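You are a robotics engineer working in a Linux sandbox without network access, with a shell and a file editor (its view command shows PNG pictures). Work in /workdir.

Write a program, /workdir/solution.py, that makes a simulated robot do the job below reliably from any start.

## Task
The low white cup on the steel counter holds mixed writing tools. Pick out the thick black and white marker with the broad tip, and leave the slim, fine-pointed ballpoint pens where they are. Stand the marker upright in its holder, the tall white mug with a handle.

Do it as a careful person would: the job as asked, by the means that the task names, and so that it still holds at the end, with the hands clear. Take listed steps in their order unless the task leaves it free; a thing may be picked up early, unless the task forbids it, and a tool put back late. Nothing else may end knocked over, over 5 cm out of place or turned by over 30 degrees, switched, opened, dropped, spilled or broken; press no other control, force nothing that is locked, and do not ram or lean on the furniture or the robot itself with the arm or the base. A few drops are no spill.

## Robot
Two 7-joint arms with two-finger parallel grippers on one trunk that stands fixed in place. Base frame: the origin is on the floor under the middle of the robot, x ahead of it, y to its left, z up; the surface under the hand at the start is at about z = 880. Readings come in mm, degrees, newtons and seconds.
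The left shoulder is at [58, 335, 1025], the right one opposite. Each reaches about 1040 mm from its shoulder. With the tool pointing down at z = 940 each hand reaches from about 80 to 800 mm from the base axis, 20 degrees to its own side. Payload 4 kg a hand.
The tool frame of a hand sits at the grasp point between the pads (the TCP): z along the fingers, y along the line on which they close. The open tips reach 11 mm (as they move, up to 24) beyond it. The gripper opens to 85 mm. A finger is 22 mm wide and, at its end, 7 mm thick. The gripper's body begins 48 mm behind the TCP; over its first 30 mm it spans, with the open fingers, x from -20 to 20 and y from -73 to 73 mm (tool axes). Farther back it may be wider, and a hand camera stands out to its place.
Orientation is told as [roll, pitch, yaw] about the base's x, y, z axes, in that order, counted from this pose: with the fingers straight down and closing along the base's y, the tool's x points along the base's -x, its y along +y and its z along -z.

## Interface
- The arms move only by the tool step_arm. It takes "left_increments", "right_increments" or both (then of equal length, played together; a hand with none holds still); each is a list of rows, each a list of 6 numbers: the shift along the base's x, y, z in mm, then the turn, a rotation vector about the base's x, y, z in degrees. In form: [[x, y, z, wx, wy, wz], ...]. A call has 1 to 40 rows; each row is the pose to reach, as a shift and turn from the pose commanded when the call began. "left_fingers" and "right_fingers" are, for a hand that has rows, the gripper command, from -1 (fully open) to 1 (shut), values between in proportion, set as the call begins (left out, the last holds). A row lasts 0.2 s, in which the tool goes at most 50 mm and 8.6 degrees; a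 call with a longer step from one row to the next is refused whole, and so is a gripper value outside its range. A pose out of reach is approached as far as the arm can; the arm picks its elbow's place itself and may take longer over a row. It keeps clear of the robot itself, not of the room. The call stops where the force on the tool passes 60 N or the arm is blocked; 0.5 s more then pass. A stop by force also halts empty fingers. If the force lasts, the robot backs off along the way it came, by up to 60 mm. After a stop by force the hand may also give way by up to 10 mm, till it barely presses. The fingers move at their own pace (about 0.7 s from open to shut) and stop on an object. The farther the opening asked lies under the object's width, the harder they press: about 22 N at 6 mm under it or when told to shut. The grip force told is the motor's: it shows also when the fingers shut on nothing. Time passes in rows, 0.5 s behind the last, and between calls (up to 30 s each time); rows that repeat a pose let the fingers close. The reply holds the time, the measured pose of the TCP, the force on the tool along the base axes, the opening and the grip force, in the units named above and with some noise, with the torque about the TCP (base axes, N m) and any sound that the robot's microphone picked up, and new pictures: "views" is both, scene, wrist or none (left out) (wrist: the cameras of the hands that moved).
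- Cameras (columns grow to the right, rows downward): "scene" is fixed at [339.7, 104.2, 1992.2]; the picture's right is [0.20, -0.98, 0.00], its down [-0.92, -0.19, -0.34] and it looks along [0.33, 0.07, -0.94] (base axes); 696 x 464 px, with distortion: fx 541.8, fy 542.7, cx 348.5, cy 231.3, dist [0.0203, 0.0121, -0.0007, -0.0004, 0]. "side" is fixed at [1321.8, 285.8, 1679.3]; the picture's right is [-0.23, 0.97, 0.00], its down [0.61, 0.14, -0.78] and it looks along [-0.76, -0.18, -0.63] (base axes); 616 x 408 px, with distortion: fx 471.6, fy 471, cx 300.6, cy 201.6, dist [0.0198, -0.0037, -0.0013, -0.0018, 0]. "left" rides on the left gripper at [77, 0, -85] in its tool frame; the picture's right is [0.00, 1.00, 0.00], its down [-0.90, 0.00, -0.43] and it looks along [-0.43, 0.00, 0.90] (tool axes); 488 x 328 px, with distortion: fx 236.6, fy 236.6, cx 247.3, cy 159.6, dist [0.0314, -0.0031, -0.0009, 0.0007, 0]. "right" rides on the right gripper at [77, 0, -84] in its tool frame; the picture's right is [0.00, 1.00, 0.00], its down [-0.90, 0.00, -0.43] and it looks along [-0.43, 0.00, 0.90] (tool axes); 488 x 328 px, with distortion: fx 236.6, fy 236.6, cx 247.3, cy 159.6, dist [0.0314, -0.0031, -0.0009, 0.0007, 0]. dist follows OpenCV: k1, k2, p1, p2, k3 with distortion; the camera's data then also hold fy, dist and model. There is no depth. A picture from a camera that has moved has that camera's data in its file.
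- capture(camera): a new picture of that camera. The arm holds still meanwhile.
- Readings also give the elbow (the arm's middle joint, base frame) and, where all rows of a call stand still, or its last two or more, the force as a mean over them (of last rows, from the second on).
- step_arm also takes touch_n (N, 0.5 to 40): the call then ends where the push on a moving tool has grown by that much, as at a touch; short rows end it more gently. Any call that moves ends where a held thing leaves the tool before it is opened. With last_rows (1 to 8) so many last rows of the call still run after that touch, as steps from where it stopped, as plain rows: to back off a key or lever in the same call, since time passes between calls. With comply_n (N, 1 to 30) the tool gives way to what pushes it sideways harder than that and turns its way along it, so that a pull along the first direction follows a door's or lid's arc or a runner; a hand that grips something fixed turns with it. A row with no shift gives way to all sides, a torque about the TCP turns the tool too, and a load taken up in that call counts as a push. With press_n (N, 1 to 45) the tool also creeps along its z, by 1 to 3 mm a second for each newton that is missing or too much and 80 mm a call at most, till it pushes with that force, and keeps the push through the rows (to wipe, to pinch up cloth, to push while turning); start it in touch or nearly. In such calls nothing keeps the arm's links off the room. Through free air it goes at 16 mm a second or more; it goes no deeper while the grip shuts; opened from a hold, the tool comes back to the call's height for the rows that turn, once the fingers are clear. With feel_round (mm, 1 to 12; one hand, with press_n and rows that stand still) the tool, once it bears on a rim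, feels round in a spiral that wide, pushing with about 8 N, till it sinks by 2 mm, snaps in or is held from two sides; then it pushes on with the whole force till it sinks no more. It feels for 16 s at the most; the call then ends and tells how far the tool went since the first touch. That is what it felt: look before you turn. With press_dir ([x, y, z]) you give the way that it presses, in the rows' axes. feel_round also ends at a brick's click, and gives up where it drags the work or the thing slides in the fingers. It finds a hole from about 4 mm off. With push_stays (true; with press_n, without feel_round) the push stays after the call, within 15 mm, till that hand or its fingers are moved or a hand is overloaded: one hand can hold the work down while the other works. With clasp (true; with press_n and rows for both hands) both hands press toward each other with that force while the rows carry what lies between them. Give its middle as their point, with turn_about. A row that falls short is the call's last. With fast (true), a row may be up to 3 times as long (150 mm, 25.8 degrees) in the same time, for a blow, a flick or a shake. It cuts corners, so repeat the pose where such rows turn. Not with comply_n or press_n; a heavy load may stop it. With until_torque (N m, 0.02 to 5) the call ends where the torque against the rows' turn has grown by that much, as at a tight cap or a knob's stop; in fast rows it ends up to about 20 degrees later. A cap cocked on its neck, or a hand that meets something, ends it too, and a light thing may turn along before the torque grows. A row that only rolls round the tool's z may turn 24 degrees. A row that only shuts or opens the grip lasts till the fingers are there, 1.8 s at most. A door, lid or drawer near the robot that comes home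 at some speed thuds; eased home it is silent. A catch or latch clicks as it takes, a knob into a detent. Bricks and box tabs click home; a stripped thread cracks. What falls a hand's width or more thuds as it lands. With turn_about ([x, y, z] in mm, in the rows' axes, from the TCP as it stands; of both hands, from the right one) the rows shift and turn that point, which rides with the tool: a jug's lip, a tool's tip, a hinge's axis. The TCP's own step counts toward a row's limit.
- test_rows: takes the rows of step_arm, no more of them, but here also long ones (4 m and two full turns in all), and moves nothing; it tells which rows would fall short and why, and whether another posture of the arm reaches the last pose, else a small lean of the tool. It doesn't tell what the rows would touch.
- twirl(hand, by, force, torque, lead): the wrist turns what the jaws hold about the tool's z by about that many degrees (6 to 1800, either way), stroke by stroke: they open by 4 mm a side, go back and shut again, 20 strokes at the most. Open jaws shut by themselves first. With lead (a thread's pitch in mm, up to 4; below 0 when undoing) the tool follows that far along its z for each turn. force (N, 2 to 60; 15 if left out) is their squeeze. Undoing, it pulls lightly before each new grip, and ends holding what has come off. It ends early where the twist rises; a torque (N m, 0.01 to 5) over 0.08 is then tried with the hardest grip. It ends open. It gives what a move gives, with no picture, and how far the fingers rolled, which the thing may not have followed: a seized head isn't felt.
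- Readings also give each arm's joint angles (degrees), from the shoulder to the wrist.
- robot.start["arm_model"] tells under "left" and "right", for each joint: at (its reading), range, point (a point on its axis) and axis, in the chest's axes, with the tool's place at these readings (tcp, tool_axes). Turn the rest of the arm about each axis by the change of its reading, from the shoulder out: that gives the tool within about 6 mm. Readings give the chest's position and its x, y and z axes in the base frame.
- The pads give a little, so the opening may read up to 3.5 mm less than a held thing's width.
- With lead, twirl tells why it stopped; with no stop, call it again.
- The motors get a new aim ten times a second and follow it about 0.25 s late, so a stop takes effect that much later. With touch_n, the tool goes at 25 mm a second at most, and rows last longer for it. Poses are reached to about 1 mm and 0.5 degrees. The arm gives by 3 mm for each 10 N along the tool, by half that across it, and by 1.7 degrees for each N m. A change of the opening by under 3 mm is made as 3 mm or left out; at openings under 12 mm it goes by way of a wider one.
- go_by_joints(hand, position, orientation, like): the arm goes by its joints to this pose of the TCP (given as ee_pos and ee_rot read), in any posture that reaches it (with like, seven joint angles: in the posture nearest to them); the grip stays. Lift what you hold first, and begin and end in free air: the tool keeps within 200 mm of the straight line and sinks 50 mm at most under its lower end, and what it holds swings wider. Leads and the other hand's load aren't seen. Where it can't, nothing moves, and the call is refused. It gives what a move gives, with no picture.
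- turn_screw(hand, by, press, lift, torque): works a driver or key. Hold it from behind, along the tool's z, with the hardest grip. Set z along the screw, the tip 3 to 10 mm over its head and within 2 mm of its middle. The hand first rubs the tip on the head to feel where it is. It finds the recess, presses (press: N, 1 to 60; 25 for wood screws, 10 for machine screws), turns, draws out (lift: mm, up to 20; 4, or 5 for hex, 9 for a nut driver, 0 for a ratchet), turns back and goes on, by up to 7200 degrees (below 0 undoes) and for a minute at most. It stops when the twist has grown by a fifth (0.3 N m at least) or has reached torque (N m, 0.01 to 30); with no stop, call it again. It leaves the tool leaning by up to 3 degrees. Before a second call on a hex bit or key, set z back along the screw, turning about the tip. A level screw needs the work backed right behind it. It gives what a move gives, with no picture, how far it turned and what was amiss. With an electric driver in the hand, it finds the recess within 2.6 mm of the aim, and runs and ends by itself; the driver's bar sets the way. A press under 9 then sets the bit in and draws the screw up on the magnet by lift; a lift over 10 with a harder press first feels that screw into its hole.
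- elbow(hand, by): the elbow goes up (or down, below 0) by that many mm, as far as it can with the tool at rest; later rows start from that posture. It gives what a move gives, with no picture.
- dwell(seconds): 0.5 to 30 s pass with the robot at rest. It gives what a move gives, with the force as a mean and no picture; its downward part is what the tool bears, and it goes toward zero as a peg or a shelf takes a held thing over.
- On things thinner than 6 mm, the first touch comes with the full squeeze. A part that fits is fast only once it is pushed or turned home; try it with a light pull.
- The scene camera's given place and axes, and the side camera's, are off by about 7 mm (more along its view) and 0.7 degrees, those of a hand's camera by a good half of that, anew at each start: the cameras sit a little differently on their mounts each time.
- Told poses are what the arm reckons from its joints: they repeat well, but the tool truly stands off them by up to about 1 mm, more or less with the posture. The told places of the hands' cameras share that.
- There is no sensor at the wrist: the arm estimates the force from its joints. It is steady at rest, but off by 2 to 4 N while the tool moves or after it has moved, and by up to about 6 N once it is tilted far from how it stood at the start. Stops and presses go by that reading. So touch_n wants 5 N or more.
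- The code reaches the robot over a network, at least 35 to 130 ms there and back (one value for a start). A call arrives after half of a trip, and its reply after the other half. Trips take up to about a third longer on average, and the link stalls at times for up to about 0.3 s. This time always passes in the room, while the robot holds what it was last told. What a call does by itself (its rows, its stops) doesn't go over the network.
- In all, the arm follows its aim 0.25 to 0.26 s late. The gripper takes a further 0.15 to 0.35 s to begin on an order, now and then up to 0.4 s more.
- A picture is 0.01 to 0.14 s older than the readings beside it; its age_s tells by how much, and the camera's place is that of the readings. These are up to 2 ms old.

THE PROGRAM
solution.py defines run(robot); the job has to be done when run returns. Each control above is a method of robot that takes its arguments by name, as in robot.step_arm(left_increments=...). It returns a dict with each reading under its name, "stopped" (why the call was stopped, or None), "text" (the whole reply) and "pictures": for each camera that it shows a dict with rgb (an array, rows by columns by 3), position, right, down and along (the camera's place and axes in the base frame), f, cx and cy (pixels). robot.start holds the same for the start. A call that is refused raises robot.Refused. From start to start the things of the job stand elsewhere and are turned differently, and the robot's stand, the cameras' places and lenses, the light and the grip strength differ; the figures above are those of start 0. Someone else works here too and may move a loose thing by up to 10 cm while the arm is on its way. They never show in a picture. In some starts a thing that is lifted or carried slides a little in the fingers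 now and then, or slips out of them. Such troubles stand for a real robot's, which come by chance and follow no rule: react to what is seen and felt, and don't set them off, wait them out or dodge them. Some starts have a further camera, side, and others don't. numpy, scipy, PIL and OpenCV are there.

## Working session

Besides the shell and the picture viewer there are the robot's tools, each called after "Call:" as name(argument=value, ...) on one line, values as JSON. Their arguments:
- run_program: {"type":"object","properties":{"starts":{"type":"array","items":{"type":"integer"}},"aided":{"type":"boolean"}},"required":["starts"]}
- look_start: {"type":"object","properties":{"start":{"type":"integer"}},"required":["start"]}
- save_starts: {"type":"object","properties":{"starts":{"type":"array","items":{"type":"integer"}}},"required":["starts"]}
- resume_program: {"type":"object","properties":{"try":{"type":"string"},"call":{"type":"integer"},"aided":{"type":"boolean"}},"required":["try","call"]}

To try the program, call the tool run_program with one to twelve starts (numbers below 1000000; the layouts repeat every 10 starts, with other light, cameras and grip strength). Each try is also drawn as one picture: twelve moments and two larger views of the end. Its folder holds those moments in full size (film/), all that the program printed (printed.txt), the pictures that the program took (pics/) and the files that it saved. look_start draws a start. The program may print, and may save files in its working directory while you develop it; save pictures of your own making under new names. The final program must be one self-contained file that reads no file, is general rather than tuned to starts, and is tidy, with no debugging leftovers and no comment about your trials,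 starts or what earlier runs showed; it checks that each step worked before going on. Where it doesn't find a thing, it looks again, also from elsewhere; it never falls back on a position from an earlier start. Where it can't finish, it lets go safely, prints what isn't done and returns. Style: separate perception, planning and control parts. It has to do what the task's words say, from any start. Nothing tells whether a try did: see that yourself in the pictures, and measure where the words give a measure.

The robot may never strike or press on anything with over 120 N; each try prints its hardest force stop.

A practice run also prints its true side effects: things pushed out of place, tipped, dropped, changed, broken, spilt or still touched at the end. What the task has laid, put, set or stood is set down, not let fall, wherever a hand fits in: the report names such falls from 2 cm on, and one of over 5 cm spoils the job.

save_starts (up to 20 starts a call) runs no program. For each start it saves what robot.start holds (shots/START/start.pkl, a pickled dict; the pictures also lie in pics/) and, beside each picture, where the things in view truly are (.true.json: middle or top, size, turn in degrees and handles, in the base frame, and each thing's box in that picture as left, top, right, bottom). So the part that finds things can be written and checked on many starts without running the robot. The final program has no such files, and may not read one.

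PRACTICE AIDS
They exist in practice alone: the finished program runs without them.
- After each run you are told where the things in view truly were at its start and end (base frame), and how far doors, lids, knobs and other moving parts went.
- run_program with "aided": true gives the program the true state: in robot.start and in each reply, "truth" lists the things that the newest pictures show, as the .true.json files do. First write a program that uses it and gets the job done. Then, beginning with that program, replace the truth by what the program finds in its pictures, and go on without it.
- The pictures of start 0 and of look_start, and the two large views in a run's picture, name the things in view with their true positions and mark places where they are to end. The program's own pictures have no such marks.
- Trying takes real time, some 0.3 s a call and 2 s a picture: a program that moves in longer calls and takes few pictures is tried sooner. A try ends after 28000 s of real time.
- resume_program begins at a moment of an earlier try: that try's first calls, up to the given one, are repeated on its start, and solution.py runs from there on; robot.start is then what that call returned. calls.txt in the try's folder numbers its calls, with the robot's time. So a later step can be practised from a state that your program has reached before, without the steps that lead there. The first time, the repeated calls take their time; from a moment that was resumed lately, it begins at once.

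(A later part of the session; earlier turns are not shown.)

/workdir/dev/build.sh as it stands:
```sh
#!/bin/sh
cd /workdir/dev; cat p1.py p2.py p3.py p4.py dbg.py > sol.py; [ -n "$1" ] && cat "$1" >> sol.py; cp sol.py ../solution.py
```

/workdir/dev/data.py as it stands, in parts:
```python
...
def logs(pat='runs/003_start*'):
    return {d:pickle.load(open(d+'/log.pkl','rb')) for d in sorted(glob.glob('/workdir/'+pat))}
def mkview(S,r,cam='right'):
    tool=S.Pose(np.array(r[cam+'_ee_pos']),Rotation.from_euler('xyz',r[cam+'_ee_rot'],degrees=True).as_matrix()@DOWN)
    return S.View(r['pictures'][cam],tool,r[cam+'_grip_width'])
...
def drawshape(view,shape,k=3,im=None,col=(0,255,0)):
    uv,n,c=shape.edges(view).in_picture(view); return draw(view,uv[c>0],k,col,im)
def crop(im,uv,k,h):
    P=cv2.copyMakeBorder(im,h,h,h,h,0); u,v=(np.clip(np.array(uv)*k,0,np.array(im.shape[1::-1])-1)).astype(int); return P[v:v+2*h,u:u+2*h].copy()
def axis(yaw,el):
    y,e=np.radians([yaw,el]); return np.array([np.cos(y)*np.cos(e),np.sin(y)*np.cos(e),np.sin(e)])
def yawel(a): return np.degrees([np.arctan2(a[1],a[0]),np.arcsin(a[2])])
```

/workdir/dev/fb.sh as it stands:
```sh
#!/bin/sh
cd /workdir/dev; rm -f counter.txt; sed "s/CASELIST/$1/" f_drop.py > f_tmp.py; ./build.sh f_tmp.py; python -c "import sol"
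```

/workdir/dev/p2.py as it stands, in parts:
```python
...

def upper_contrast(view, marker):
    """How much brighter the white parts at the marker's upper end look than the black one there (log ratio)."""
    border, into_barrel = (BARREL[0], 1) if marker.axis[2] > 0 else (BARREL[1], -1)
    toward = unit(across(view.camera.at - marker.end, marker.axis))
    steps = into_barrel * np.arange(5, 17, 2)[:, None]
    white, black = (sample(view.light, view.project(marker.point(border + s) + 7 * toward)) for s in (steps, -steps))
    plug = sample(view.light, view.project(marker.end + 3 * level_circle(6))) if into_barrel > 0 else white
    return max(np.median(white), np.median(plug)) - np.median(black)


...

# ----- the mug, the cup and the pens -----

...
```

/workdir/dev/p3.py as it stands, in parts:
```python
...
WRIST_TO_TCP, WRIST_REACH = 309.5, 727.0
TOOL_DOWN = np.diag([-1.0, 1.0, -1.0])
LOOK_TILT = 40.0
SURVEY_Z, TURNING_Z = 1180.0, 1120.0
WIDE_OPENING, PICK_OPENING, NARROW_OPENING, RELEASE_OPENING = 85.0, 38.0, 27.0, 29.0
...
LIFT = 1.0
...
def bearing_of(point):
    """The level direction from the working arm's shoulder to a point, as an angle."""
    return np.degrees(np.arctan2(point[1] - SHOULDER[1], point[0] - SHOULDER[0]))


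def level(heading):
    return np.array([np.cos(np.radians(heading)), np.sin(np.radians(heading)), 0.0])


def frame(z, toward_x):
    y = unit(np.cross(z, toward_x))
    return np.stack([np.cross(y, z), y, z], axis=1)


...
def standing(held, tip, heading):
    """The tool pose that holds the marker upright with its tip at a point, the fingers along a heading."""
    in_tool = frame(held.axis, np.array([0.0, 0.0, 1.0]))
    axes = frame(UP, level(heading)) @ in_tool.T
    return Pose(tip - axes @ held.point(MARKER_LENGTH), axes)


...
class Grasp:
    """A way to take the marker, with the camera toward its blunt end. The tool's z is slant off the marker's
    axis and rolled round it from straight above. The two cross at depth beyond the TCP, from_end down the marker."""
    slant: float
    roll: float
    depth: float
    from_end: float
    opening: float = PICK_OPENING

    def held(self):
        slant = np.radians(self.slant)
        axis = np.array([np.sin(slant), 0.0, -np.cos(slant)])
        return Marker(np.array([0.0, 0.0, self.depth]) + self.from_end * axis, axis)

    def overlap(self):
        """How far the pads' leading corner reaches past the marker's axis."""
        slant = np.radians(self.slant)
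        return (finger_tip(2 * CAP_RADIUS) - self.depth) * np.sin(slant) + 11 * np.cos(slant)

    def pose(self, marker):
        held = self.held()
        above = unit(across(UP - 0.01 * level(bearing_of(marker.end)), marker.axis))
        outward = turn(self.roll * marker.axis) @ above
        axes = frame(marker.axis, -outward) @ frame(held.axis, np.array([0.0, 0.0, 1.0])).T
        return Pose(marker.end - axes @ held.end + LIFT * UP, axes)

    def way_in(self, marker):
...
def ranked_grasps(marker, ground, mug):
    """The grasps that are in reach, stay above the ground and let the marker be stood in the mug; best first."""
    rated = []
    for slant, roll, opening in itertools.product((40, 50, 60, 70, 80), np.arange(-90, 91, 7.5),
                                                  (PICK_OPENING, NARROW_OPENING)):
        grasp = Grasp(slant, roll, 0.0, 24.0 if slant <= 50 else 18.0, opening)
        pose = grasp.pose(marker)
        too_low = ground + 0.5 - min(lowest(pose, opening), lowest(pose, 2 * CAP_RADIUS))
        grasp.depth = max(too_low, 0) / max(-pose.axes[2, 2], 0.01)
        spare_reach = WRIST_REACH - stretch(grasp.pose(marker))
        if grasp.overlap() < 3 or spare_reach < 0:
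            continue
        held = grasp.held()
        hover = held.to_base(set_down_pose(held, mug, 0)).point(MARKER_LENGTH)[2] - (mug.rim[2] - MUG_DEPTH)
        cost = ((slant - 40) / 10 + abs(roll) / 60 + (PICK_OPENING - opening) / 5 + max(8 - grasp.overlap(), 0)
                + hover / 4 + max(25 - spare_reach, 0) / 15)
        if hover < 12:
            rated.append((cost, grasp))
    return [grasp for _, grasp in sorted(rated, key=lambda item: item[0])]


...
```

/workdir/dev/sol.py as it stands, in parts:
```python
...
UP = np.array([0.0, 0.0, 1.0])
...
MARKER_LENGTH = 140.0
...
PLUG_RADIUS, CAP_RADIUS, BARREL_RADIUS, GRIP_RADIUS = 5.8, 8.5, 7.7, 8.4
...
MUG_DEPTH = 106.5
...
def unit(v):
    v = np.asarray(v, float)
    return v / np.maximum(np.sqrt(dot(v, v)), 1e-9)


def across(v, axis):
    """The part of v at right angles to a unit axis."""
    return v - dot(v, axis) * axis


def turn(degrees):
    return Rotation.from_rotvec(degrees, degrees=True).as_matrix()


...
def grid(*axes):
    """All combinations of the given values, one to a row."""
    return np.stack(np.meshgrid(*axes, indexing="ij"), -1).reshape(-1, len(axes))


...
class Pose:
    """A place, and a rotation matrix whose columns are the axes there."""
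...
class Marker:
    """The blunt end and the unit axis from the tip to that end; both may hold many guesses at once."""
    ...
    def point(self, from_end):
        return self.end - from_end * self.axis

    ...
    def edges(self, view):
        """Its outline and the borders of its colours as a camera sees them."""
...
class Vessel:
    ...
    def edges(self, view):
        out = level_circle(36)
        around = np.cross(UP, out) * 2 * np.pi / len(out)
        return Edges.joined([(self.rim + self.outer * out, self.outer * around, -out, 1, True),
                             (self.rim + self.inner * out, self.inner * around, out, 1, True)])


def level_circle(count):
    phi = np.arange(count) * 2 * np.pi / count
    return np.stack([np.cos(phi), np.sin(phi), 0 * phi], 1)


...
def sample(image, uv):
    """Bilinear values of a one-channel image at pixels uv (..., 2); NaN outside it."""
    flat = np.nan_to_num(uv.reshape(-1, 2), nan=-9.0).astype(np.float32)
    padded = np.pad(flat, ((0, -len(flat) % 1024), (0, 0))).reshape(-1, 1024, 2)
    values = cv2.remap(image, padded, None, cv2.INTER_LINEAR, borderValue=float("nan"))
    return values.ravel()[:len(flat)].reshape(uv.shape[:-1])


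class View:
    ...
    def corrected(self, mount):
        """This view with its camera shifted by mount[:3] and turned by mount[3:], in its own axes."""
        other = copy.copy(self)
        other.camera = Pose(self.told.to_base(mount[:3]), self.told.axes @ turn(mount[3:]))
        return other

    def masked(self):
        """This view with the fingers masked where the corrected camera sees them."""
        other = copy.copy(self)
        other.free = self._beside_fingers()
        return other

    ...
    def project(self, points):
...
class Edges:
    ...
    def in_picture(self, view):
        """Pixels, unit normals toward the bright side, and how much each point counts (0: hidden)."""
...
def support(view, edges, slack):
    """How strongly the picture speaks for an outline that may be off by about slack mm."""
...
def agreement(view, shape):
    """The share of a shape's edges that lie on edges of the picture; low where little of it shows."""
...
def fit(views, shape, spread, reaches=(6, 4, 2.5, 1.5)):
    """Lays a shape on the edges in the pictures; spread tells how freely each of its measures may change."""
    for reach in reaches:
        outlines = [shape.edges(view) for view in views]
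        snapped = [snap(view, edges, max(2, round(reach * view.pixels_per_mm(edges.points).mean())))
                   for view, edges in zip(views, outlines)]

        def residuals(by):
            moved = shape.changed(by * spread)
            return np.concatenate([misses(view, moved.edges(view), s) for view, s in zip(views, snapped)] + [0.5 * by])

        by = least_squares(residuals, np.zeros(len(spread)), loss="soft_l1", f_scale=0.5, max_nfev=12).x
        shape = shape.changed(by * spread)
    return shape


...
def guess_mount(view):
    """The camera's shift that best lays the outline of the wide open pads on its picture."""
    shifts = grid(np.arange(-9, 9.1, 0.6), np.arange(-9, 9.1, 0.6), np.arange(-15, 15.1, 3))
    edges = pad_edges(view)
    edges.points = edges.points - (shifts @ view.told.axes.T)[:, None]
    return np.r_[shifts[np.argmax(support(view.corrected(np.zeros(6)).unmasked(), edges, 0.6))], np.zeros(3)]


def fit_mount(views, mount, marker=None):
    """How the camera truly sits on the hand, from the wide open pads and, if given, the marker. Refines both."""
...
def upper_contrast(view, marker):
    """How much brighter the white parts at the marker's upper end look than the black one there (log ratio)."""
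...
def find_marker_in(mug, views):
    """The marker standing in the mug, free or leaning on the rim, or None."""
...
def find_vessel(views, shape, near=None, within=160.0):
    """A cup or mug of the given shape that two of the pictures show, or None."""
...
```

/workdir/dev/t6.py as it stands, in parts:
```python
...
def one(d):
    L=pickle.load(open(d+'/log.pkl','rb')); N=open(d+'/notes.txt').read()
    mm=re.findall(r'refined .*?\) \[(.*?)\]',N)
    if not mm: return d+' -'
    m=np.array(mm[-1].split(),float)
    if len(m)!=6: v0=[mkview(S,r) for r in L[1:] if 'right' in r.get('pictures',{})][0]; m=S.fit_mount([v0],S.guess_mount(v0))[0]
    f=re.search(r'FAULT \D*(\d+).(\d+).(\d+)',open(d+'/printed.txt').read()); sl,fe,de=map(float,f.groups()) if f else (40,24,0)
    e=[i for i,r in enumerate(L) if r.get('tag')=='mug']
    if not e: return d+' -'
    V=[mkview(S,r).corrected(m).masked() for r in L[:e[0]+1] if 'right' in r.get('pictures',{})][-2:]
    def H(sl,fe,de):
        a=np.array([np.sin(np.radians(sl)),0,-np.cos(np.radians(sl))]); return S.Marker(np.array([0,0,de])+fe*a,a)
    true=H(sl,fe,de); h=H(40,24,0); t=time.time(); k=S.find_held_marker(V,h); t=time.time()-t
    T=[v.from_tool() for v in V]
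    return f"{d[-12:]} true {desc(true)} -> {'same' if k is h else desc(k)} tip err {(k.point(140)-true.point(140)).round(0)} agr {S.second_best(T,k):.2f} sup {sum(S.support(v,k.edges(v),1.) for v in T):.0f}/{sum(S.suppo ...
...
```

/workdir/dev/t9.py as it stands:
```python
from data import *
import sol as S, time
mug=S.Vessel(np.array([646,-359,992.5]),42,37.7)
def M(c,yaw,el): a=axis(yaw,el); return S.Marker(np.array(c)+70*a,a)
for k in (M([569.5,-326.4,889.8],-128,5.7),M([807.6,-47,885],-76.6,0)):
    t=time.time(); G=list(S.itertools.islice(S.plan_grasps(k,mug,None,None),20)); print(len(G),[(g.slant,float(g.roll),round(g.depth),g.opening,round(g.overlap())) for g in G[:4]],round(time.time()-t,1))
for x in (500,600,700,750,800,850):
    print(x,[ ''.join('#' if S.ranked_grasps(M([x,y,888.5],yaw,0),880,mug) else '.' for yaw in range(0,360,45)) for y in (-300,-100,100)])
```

```bash
cd /workdir/dev && python - <<'E'
s=open('p3.py').read()
s=s.replace('''axis and rolled round it from straight above. The two cross at depth beyond the TCP, from_end down the marker."""''',
'''axis and rolled round it from straight above. The two cross at depth beyond the TCP, from_end down the marker.
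    A marker that lies flat can be pinched askew, to reach it at all: the pads turn it as they shut."""''')
s=s.replace("    opening: float = PICK_OPENING\n","    opening: float = PICK_OPENING\n    skew: float = 0.0\n")
s=s.replace('''        held = self.held()
        above = unit(across(UP - 0.01 * level(bearing_of(marker.end)), marker.axis))
        outward = turn(self.roll * marker.axis) @ above
        axes = frame(marker.axis, -outward) @ frame(held.axis, np.array([0.0, 0.0, 1.0])).T
        return Pose(marker.end - axes @ held.end + LIFT * UP, axes)
''','''        above = unit(across(UP - 0.01 * level(bearing_of(marker.end)), marker.axis))
        outward = turn(self.roll * marker.axis) @ above
        axes = turn(self.skew * UP) @ frame(marker.axis, -outward) @ frame(self.held().axis, TOOL_Z).T
        return Pose(marker.point(self.from_end) - self.depth * axes[:, 2] + LIFT * UP, axes)
''')
s=s.replace("    in_tool = frame(held.axis, np.array([0.0, 0.0, 1.0]))\n    axes = frame(UP, level(heading)) @ in_tool.T\n","    axes = frame(UP, level(heading)) @ frame(held.axis, TOOL_Z).T\n")
s=s.replace("Marker(np.array([0.0, 0.0, self.depth]) + self.from_end * axis, axis)","Marker(self.depth * TOOL_Z + self.from_end * axis, axis)")
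s=s.replace("TOOL_DOWN = np.diag([-1.0, 1.0, -1.0])\n","TOOL_DOWN, TOOL_Z = np.diag([-1.0, 1.0, -1.0]), np.array([0.0, 0.0, 1.0])\n")
s=s.replace('''    rated = []
    for slant, roll, opening in itertools.product((40, 50, 60, 70, 80), np.arange(-90, 91, 7.5),
                                                  (PICK_OPENING, NARROW_OPENING)):
        grasp = Grasp(slant, roll, 0.0, 24.0 if slant <= 50 else 18.0, opening)
''','''    pinches = [(PICK_OPENING, 0), (NARROW_OPENING, 0)]
    if abs(marker.axis[2]) < 0.2:
        pinches += [(PICK_OPENING + abs(skew) / 4, skew) for skew in (-40, -20, 20, 40)]
    rated = []
    for slant, roll, (opening, skew) in itertools.product((40, 50, 60, 70, 80), np.arange(-90, 91, 7.5), pinches):
        grasp = Grasp(slant, roll, 0.0, 24.0 if slant <= 50 else 18.0, opening, skew)
''')
s=s.replace("(PICK_OPENING - opening) / 5 + max(8 - grasp.overlap(), 0)\n                + hover / 4","abs(PICK_OPENING - opening) / 5 + abs(skew) / 10\n                + max(8 - grasp.overlap(), 0) + hover / 4")
open('p3.py','w').write(s)
E
./build.sh; python t9.py; ./fb.sh '["_drop(0.2)", "_drop(0.75)", "_held(65,24,0)"]'
```

```text
20 [(40, 0.0, 22, 38.0, 9), (40, -7.5, 25, 38.0, 8), (40, 0.0, 22, 27.0, 9), (40, -7.5, 25, 27.0, 8)] 0.4
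20 [(50, 7.5, 24, 43.0, 7), (50, 0.0, 21, 48.0, 9), (60, 7.5, 22, 43.0, 7), (50, -7.5, 24, 48.0, 7)] 0.2
500 ['########', '########', '########']
600 ['########', '########', '#.######']
700 ['########', '########', '...#####']
750 ['.#######', '..######', '...####.']
800 ['..######', '..#####.', '...####.']
850 ['..#####.', '...####.', '...####.']
```

Call:
run_program(starts=[320,321,322], aided=true)

```text
start 320: the program ran to its end; ended at 165 s after 99 calls; force stops 0; side effects: none; picture: runs/012_start320/film.png
truly, at the start (base frame, mm): board marker middle [797.0, 84.0, 938.0], turned -103.0 degrees; mug top [646.0, -359.0, 886.0], turned 88.0 degrees; dish cloth middle [489.0, -350.0, 898.0], its own corners [[386.0, -305.0, 881.0], [458.0, -349.0, 881.0], [529.0, -341.0, 881.0], [501.0, -260.0, 881.0]], 27% lying open; ballpoint pen middle [579.0, 189.0, 885.0], turned -32.0 degrees; calculator seven key middle [596.0, -93.0, 899.0], slid to -0.0 (shut 0.0, open 2.0); calculator times key middle [611.0, -22.0, 899.0], slid to -0.0 (shut 0.0, open 2.0); calculator nine key middle [606.0, -46.0, 899.0], slid to -0.0 (shut 0.0, open 2.0); calculator four key middle [619.0, -98.0, 899.0], slid to -0.0 (shut 0.0, open 2.0); calculator eight key middle [601.0, -69.0, 899.0], slid to -0.0 (shut 0.0, open 2.0); calculator minus key middle [634.0, -27.0, 899.0], slid to -0.0 (shut 0.0, open 2.0); mug middle [647.0, -340.0, 936.0], turned 88.0 degrees; mobile phone middle [635.0, 290.0, 886.0], turned 18.0 degrees; calculator five key middle [624.0, -74.0, 899.0], slid to -0.0 (shut 0.0, open 2.0); calculator six key middle [629.0, -51.0, 899.0], slid to -0.0 (shut 0.0, open 2.0); calculator one key middle [642.0, -102.0, 899.0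], slid to -0.0 (shut 0.0, open 2.0); calculator middle [615.0, -60.0, 890.0], turned 78.0 degrees
truly, at the end (base frame, mm): board marker middle [659.0, -366.0, 953.0], turned -28.0 degrees; mug top [646.0, -359.0, 886.0], turned 88.0 degrees; mug middle [647.0, -340.0, 936.0], turned 88.0 degrees; tissue box middle [385.0, 518.0, 924.0], turned -86.0 degrees; dish cloth middle [489.0, -350.0, 898.0], its own corners [[386.0, -305.0, 881.0], [458.0, -349.0, 881.0], [529.0, -341.0, 881.0], [501.0, -260.0, 881.0]], 27% lying open; ballpoint pen middle [515.0, 404.0, 885.0], turned 2.0 degrees; order book cover middle [555.0, 515.0, 889.0], turned to -0.0 degrees (shut 0.0, open 170.0); order book middle [555.0, 515.0, 884.0], turned -85.0 degrees; dish cloth middle [403.0, -528.0, 897.0], its own corners [[413.0, -426.0, 891.0], [434.0, -544.0, 881.0], [363.0, -639.0, 881.0], [343.0, -427.0, 881.0]], 34% lying open; tissue box middle [395.0, 655.0, 924.0], turned -87.0 degrees; mobile phone middle [635.0, 290.0, 886.0], turned 18.0 degrees; ballpoint pen middle [579.0, 189.0, 885.0], turned -32.0 degrees; calculator four key middle [619.0, -98.0, 899.0], slid to -0.0 (shut 0.0, open 2.0); calculator seven key middle [596.0, -93.0, 899.0], slid to -0.0 (shut 0.0, open 2.0); calculator one key middle [642.0, -102.0, 899.0], slid to -0.0 (shut 0.0, open 2.0); calculator clear key middle [665.0, -107.0, 899.0], slid to -0.0 (shut 0.0, open 2.0)
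truly, parts that move: calculator seven key slides from 0 (shut) to 2 (open) mm: -0 at the start, -0 to -0 on the way, -0 at the end; calculator times key slides from 0 (shut) to 2 (open) mm: -0 at the start, -0 to -0 on the way, -0 at the end; calculator nine key slides from 0 (shut) to 2 (open) mm: -0 at the start, -0 to -0 on the way, -0 at the end; calculator four key slides from 0 (shut) to 2 (open) mm: -0 at the start, -0 to -0 on the way, -0 at the end; calculator eight key slides from 0 (shut) to 2 (open) mm: -0 at the start, -0 to -0 on the way, -0 at the end; calculator minus key slides from 0 (shut) to 2 (open) mm: -0 at the start, -0 to -0 on the way, -0 at the end; calculator five key slides from 0 (shut) to 2 (open) mm: -0 at the start, -0 to -0 on the way, -0 at the end; calculator six key slides from 0 (shut) to 2 (open) mm: -0 at the start, -0 to -0 on the way, -0 at the end
FAULT _drop(0.2)
Setback: the marker slipped out of the fingers.
Done: the marker stands in the mug.

start 321: the program ran to its end; ended at 222 s after 190 calls; force stops 0; side effects: none; picture: runs/012_start321/film.png
truly, at the start (base frame, mm): board marker middle [797.0, 184.0, 938.0], turned -103.0 degrees; mug top [700.0, -205.0, 886.0], turned 179.0 degrees; dish cloth middle [489.0, -250.0, 898.0], its own corners [[386.0, -205.0, 881.0], [458.0, -249.0, 881.0], [529.0, -241.0, 881.0], [501.0, -160.0, 881.0]], 27% lying open; calculator times key middle [611.0, 78.0, 899.0], slid to -0.0 (shut 0.0, open 2.0); calculator nine key middle [606.0, 54.0, 899.0], slid to -0.0 (shut 0.0, open 2.0); calculator eight key middle [601.0, 31.0, 899.0], slid to -0.0 (shut 0.0, open 2.0); calculator seven key middle [596.0, 7.0, 899.0], slid to -0.0 (shut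 0.0, open 2.0); ballpoint pen middle [579.0, 289.0, 885.0], turned -32.0 degrees; calculator middle [615.0, 40.0, 890.0], turned 78.0 degrees; calculator minus key middle [634.0, 73.0, 899.0], slid to -0.0 (shut 0.0, open 2.0); calculator six key middle [629.0, 49.0, 899.0], slid to -0.0 (shut 0.0, open 2.0); calculator five key middle [624.0, 26.0, 899.0], slid to -0.0 (shut 0.0, open 2.0); dish cloth middle [403.0, -428.0, 897.0], its own corners [[413.0, -327.0, 891.0], [433.0, -444.0, 881.0], [363.0, -539.0, 881.0], [343.0, -327.0, 881.0]], 34% lying open; calculator four key middle [619.0, 2.0, 899.0], slid to -0.0 (shut 0.0, open 2.0); calculator plus key middle [657.0, 68.0, 899.0], slid to -0.0 (shut 0.0, open 2.0); calculator three key middle [652.0, 44.0, 899.0], slid to -0.0 (shut 0.0, open 2.0)
truly, at the end (base frame, mm): board marker middle [680.0, -206.0, 954.0], turned -175.0 degrees; mug top [700.0, -205.0, 886.0], turned 179.0 degrees; mug middle [681.0, -205.0, 936.0], turned 179.0 degrees; dish cloth middle [489.0, -250.0, 898.0], its own corners [[386.0, -205.0, 881.0], [458.0, -249.0, 881.0], [529.0, -241.0, 881.0], [501.0, -160.0, 881.0]], 27% lying open; dish cloth middle [403.0, -428.0, 897.0], its own corners [[413.0, -327.0, 891.0], [433.0, -444.0, 881.0], [363.0, -539.0, 881.0], [343.0, -327.0, 881.0]], 34% lying open; calculator clear key middle [665.0, -8.0, 899.0], slid to -0.0 (shut 0.0, open 2.0); calculator one key middle [642.0, -3.0, 899.0], slid to -0.0 (shut 0.0, open 2.0); calculator four key middle [619.0, 2.0, 899.0], slid to -0.0 (shut 0.0, open 2.0); calculator seven key middle [596.0, 7.0, 899.0], slid to -0.0 (shut 0.0, open 2.0); tissue box middle [385.0, 618.0, 924.0], turned -86.0 degrees; calculator zero key middle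 [670.0, 16.0, 899.0], slid to -0.0 (shut 0.0, open 2.0); calculator two key middle [647.0, 21.0, 899.0], slid to -0.0 (shut 0.0, open 2.0); calculator five key middle [624.0, 26.0, 899.0], slid to -0.0 (shut 0.0, open 2.0); calculator eight key middle [601.0, 31.0, 899.0], slid to -0.0 (shut 0.0, open 2.0); ballpoint pen middle [515.0, 503.0, 885.0], turned 2.0 degrees; calculator divide key middle [675.0, 39.0, 899.0], slid to -0.0 (shut 0.0, open 2.0)
truly, parts that move: calculator times key slides from 0 (shut) to 2 (open) mm: -0 at the start, -0 to -0 on the way, -0 at the end; calculator nine key slides from 0 (shut) to 2 (open) mm: -0 at the start, -0 to -0 on the way, -0 at the end; calculator eight key slides from 0 (shut) to 2 (open) mm: -0 at the start, -0 to -0 on the way, -0 at the end; calculator seven key slides from 0 (shut) to 2 (open) mm: -0 at the start, -0 to -0 on the way, -0 at the end; calculator minus key slides from 0 (shut) to 2 (open) mm: -0 at the start, -0 to -0 on the way, -0 at the end; calculator six key slides from 0 (shut) to 2 (open) mm: -0 at the start, -0 to -0 on the way, -0 at the end; calculator five key slides from 0 (shut) to 2 (open) mm: -0 at the start, -0 to -0 on the way, -0 at the end; calculator four key slides from 0 (shut) to 2 (open) mm: -0 at the start, -0 to -0 on the way, -0 at the end
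FAULT _held(65,24,0)
Setback: the marker isn't seen standing in the mug.
Setback: the marker wasn't found.
Setback: the marker wasn't found.
Done: the marker stands in the mug.

start 322: the program ran to its end; ended at 359 s after 310 calls; force stops 0; side effects: none; picture: runs/012_start322/film.png
truly, at the start (base frame, mm): board marker middle [797.0, 134.0, 938.0], turned -103.0 degrees; mug top [704.0, -212.0, 886.0], turned -144.0 degrees; ballpoint pen middle [579.0, 239.0, 885.0], turned -32.0 degrees; calculator times key middle [611.0, 28.0, 899.0], slid to -0.0 (shut 0.0, open 2.0); dish cloth middle [489.0, -300.0, 898.0], its own corners [[386.0, -255.0, 881.0], [458.0, -299.0, 881.0], [529.0, -291.0, 881.0], [501.0, -210.0, 881.0]], 27% lying open; calculator nine key middle [606.0, 4.0, 899.0], slid to -0.0 (shut 0.0, open 2.0); calculator eight key middle [601.0, -19.0, 899.0], slid to -0.0 (shut 0.0, open 2.0); calculator minus key middle [634.0, 23.0, 899.0], slid to -0.0 (shut 0.0, open 2.0); calculator six key middle [629.0, -1.0, 899.0], slid to -0.0 (shut 0.0, open 2.0); calculator middle [615.0, -10.0, 890.0], turned 78.0 degrees; calculator seven key middle [596.0, -43.0, 899.0], slid to -0.0 (shut 0.0, open 2.0); calculator five key middle [624.0, -24.0, 899.0], slid to -0.0 (shut 0.0, open 2.0); calculator plus key middle [657.0, 18.0, 899.0], slid to -0.0 (shut 0.0, open 2.0); calculator three key middle [652.0, -6.0, 899.0], slid to -0.0 (shut 0.0, open 2.0); calculator four key middle [619.0, -48.0, 899.0], slid to -0.0 (shut 0.0, open 2.0); calculator two key middle [647.0, -29.0, 899.0], slid to -0.0 (shut 0.0, open 2.0)
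truly, at the end (base frame, mm): board marker middle [690.0, -217.0, 953.0], turned -155.0 degrees; mug top [704.0, -212.0, 886.0], turned -144.0 degrees; ballpoint pen middle [515.0, 454.0, 885.0], turned 2.0 degrees; tissue box middle [385.0, 568.0, 924.0], turned -86.0 degrees; mug middle [689.0, -223.0, 936.0], turned -144.0 degrees; calculator clear key middle [665.0, -57.0, 899.0], slid to -0.0 (shut 0.0, open 2.0); calculator one key middle [642.0, -52.0, 899.0], slid to -0.0 (shut 0.0, open 2.0); calculator zero key middle [670.0, -34.0, 899.0], slid to -0.0 (shut 0.0, open 2.0); calculator two key middle [647.0, -29.0, 899.0], slid to -0.0 (shut 0.0, open 2.0); order book cover middle [555.0, 565.0, 889.0], turned to -0.0 degrees (shut 0.0, open 170.0); calculator four key middle [619.0, -48.0, 899.0], slid to -0.0 (shut 0.0, open 2.0); calculator divide key middle [675.0, -10.0, 899.0], slid to -0.0 (shut 0.0, open 2.0); order book middle [555.0, 565.0, 884.0], turned -85.0 degrees; calculator five key middle [624.0, -24.0, 899.0], slid to -0.0 (shut 0.0, open 2.0); calculator three key middle [652.0, -6.0, 899.0], slid to -0.0 (shut 0.0, open 2.0); calculator seven key middle [596.0, -43.0, 899.0], slid to -0.0 (shut 0.0, open 2.0)
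truly, parts that move: calculator times key slides from 0 (shut) to 2 (open) mm: -0 at the start, -0 to -0 on the way, -0 at the end; calculator nine key slides from 0 (shut) to 2 (open) mm: -0 at the start, -0 to -0 on the way, -0 at the end; calculator eight key slides from 0 (shut) to 2 (open) mm: -0 at the start, -0 to -0 on the way, -0 at the end; calculator minus key slides from 0 (shut) to 2 (open) mm: -0 at the start, -0 to -0 on the way, -0 at the end; calculator six key slides from 0 (shut) to 2 (open) mm: -0 at the start, -0 to -0 on the way, -0 at the end; calculator seven key slides from 0 (shut) to 2 (open) mm: -0 at the start, -0 to -0 on the way, -0 at the end; calculator five key slides from 0 (shut) to 2 (open) mm: -0 at the start, -0 to -0 on the way, -0 at the end; calculator plus key slides from 0 (shut) to 2 (open) mm: -0 at the start, -0 to -0 on the way, -0 at the end
FAULT _drop(0.75)
Setback: the marker slipped out of the fingers.
Setback: the marker isn't seen standing in the mug.
Setback: the marker wasn't found.
Setback: the marker wasn't found.
Setback: the marker wasn't found.
Not done: the marker isn't seen standing in the mug (the tries are used up).
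```

```bash
cd /workdir/dev && ./build.sh
cat > t10.py <<'E'
from data import *
import sol as S, re
def mount(d): return np.array(re.findall(r'refined .*?\) \[(.*?)\]',open(d+'/notes.txt').read())[-1].split(),float)
ims=[]
for s,ee in (('321',(0,1)),('322',(1,2))):
    d='/workdir/runs/012_start'+s; L=pickle.load(open(d+'/log.pkl','rb')); m=mount(d)
    ends=[i for i,r in enumerate(L) if r.get('tag')=='end']
    for e in ee:
        V=[mkview(S,r).corrected(m).masked() for r in L[:ends[e]+1] if 'right' in r.get('pictures',{})][-2:]
        mug=S.find_vessel(V,S.MUG_SHAPE); print(s,e,mug.rim)
        bf=S.best_fit; K=[]
        def spy(views,guesses,spread,enough,pl):
            for g in guesses:
                k=S.fit(views,g,spread); K.append(k); print('  ',(k.point(70)-mug.rim).round(),yawel(k.axis).round(),np.round([S.agreement(v,k) for v in views],2),np.round([S.upper_contrast(v,k) for v in views],1),[round(k.edges(v).in_picture(v)[2].sum()) for v in views],round(sum(S.support(v,k.edges(v),1.5) for v in views)))
        S.best_fit=spy; S.find_marker_in(mug,V); S.best_fit=bf
        ims+=[crop(drawshape(v,K[0],k=3),v.project(mug.rim),3,150) for v in V]
cv2.imwrite('o.png',np.vstack([np.hstack(ims[:4]),np.hstack(ims[4:])]))
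E
python t10.py; grep -h "grasp\|down\|in Ves" ../runs/012_*/notes.txt | cut -c1-130
```

```text
321 0 [ 698.71 -204.39  991.86]
   [-21.   0. -36.] [-178.   77.] [0.77 0.58] [1.1 1. ] [50, 54] 13
   [-18. -14. -39.] [143.  71.] [0.83 0.35] [0.4 1. ] [24, 56] 6
   [-30.   1. -15.] [ 17. -83.] [0.59 0.49] [0.5 0.4] [40, 38] -1
   [-23.  -7. -34.] [-31. -73.] [0.   0.43] [0.  0.3] [0, 45] -1
   [-27.  -2. -16.] [-12. -79.] [0.61 0.62] [0.2 0.1] [31, 42] -1
321 1 [ 699.14 -204.53  991.83]
   [-21. -14. -36.] [138.  72.] [0.6  0.57] [1.  1.4] [41, 60] 10
   [-26.  -0. -21.] [  6. -77.] [0.52 0.57] [0.4 0.1] [42, 42] 1
   [-32.  -3. -31.] [-80. -88.] [0.41 0.43] [0.4 0.8] [46, 47] 1
   [-26.  -7. -22.] [-23. -77.] [0.45 0.58] [0.3 0.6] [34, 46] 4
   [-25.  -2. -22.] [ -2. -78.] [0.52 0.68] [0.3 0.3] [39, 44] 6
322 1 [ 703.81 -210.26  992.76]
   [-16.  -6. -38.] [-156.   74.] [0.8  0.77] [1.4 0.9] [58, 44] 22
   [-19.   7. -33.] [-28. -75.] [0.23 0.55] [0.  0.7] [12, 46] -2
   [-22.   7. -29.] [-27. -78.] [0.49 0.42] [0.3 0.7] [22, 46] -3
   [-25.  13. -36.] [ 58. -80.] [0.42 0.59] [0.7 0. ] [42, 31] 1
   [-18. -15. -29.] [  3. -74.] [0.81 0.48] [ 0.4 -0.1] [36, 33] 2
322 2 [ 703.82 -210.58  992.66]
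   [-26.   8. -39.] [-107.   71.] [0.48 0.61] [1.4 0.9] [65, 49] 12
   [-16.  -6. -38.] [-157.   73.] [0.8 0.8] [1.4 1. ] [62, 48] 29
   [-14.  12. -53.] [ 46. -70.] [0.49 0.  ] [ 0.9 -0. ] [46, 1] 4
   [-31.   4.   5.] [ 39. -72.] [0.55 0.43] [-0.4  0.5] [48, 33] 2
   [-20.   1. -26.] [ 51. -68.] [0.58 0.03] [-0.4 -0. ] [48, 1] 5
[13] grasp Grasp(slant=40, roll=np.float64(37.5), depth=np.float64(0.0), from_end=24.0, opening=38.0, skew=0) Marker([800.4  83.3 
[47] grasp Grasp(slant=60, roll=np.float64(7.5), depth=np.float64(22.75389988606902), from_end=18.0, opening=43.0, skew=- Marker([
[67] in Vessel([ 646.3 -358.4  993.2]) 0.40
[69] in Vessel([ 647.3 -359.2  993.2]) 0.84
[69] down 1.29 None
[13] grasp Grasp(slant=65, roll=np.float64(52.5), depth=0, from_end=24, opening=38.0, skew=0.0) Marker([798.3 184.1 938.3], yaw -1
[35] in Vessel([ 699.9 -204.8  991.4]) 0.80
[35] down 0.53 None
[13] grasp Grasp(slant=40, roll=np.float64(45.0), depth=np.float64(0.0), from_end=24.0, opening=38.0, skew=0) Marker([799.1 134.7 
[51] grasp Grasp(slant=40, roll=np.float64(0.0), depth=np.float64(25.658652658026263), from_end=24.0, opening=38.0, skew= Marker([
[71] in Vessel([ 703.8 -210.4  992.7]) 0.74
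[73] in Vessel([ 704.4 -211.   992.7]) 0.86
[73] down -0.54 None
```

View /workdir/dev/o.png

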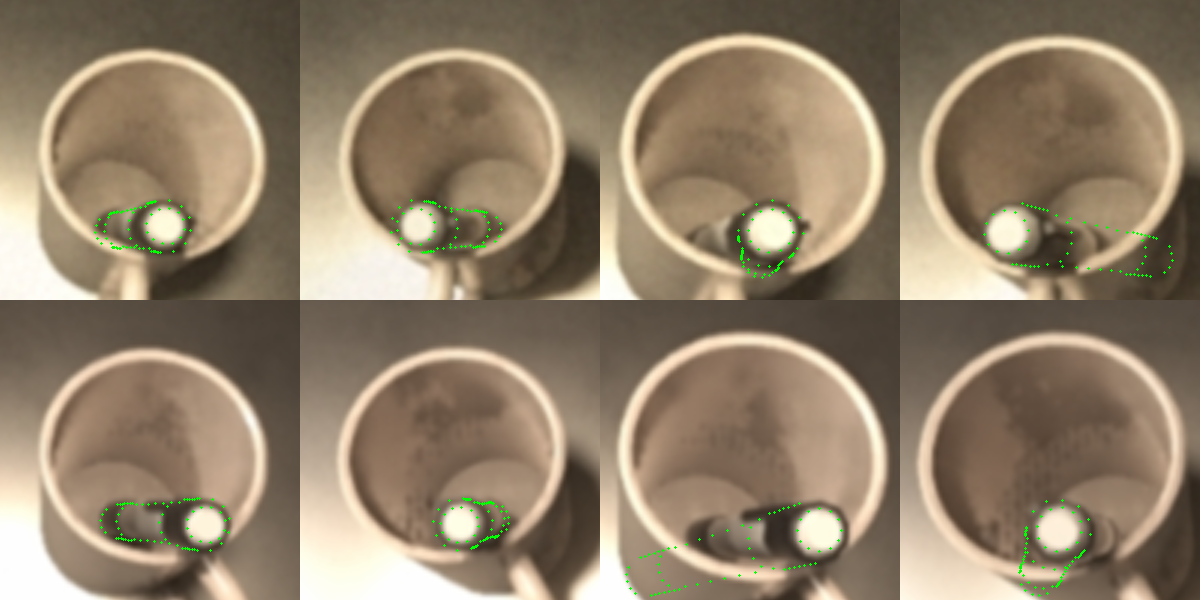

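```bash
cd /workdir/dev && python - <<'E'
s=open('p2.py').read()
a=s.index('def upper_contrast'); b=s.index('# ----- the mug, the cup')
s=s[:a]+'''def plug_contrast(view, ends):
    """How much brighter than its black surround the plug would look, were the blunt end at these points."""
    around = level_circle(12) @ view.camera.axes.T
    plug, ring = (sample(view.light, view.project(ends[:, None] + radius * around))
                  for radius in (PLUG_RADIUS - 2.5, PLUG_RADIUS + 1.7))
    return np.nan_to_num(plug.min(1) - np.percentile(ring, 70, axis=1))


def find_end_over(mug, views):
    """The marker's blunt end, if the pictures show it over the mug's opening at about a standing marker's height."""
    standing_out = MARKER_LENGTH - MUG_DEPTH
    ends = mug.rim + grid(*[np.arange(-48, 48.1, 1.5)] * 2, np.arange(standing_out - 16, standing_out + 16, 3))
    contrast = np.min([plug_contrast(view, ends) for view in views], axis=0)
    return ends[contrast.argmax()] if contrast.max() > CONTRAST else None


'''+s[b:]
open('p2.py','w').write(s.replace("CONTRAST else","0.6 else"))
E
./build.sh; cat > t3.py <<'E'
from data import *
import sol as S, time
from multiprocessing import Pool
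def one(d):
    L=pickle.load(open(d+'/log.pkl','rb'))
    P=[(i,r) for i,r in enumerate(L) if 'right' in r.get('pictures',{}) and i>0]
    v0=mkview(S,P[0][1]); m,_=S.fit_mount([v0],S.guess_mount(v0))
    ids=[i for i,r in P]; out=[]
    inmug=d[-3:] not in ('310','311') and 'Not done' not in open(d+'/printed.txt').read() or d[-3:] in ('203','322')
    ends=[i for i,r in enumerate(L) if r.get('tag')=='end']; mugs=[i for i,r in enumerate(L) if r.get('tag') in('mug',)]
    sets=[('neg',ids[:2])]+[('neg',[i for i in ids if i<=e][-2:]) for e in mugs[:1]]+[('pos' if inmug and e>mugs[-1] else 'neg',[i for i in ids if i<=e][-2:]) for e in ends[:3]]
    for name,ii in sets:
        vs=[mkview(S,L[i]).corrected(m).masked() for i in ii]; mug=S.find_vessel(vs,S.MUG_SHAPE)
        if mug is None: continue
        E=mug.rim+S.grid(*[np.arange(-48,48.1,1.5)]*2,np.arange(17.5,49.5,3)); c=np.min([S.plug_contrast(v,E) for v in vs],0); e=E[c.argmax()]-mug.rim
        out.append((name,d[-3:],round(float(c.max()),2),round(float(np.hypot(*e[:2]))),float(e[2])))
    return out
if __name__=='__main__':
    R=sum(Pool(2).map(one,sorted(glob.glob('/workdir/runs/00[6789]_start*')+glob.glob('/workdir/runs/01*_start*'))),[])
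    pos=sorted([r for r in R if r[0]=='pos'],key=lambda r:r[2]); neg=sorted([r for r in R if r[0]=='neg'],key=lambda r:-r[2])
    print(len(pos),pos[:6],pos[-1]); print('r',min(r[3] for r in pos),max(r[3] for r in pos),'z',min(r[4] for r in pos),max(r[4] for r in pos)); print(len(neg),neg[:6])
E
time OMP_NUM_THREADS=1 python t3.py
```

```text
31 [('pos', '208', 0.53, 39, 23.5), ('pos', '108', 0.55, 36, 26.5), ('pos', '321', 0.58, 36, 29.5), ('pos', '100', 0.59, 36, 26.5), ('pos', '203', 0.59, 5, 29.5), ('pos', '321', 0.59, 36, 29.5)] ('pos', '306', 0.84, 36, 26.5)
r 5 40 z 23.5 29.5
73 [('neg', '303', 0.59, 38, 20.5), ('neg', '203', 0.54, 30, 35.500000000000114), ('neg', '209', 0.44, 27, 26.5), ('neg', '306', 0.32, 53, 32.5), ('neg', '206', 0.29, 54, 29.5), ('neg', '208', 0.2, 46, 20.5)]
real	0m26.614s
user	0m40.803s
sys	0m4.443s
```

```bash
cd /workdir/dev && python - <<'E'
s=open('p2.py').read()
a=s.index('def plug_contrast'); b=s.index('def find_end_over')
s=s[:a]+'''def plug_contrast(view, ends):
    """How much brighter than its black surround the plug would look, were the blunt end at these points."""
    around = level_circle(12) @ view.camera.axes.T
    plug, *rings = (sample(view.light, view.project(ends[:, None] + radius * around)) for radius in (4, 7, 8.5, 10))
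    return np.nan_to_num(plug.min(1) - np.min(rings, axis=0).mean(1))


'''+s[b:]
open('p2.py','w').write(s)
E
./build.sh; time OMP_NUM_THREADS=1 python t3.py
```

```text
31 [('pos', '321', 0.73, 36, 26.5), ('pos', '322', 0.76, 36, 26.5), ('pos', '208', 0.78, 38, 23.5), ('pos', '321', 0.78, 36, 29.5), ('pos', '321', 0.78, 36, 29.5), ('pos', '322', 0.82, 36, 26.5)] ('pos', '306', 1.06, 36, 26.5)
r 5 39 z 23.5 32.500000000000114
73 [('neg', '320', 0.52, 37, 47.500000000000114), ('neg', '300', 0.5, 35, 47.5), ('neg', '200', 0.49, 36, 44.500000000000114), ('neg', '209', 0.48, 27, 23.5), ('neg', '207', 0.46, 54, 17.5), ('neg', '307', 0.46, 54, 17.5)]
real	0m34.099s
user	0m52.626s
sys	0m6.968s
```

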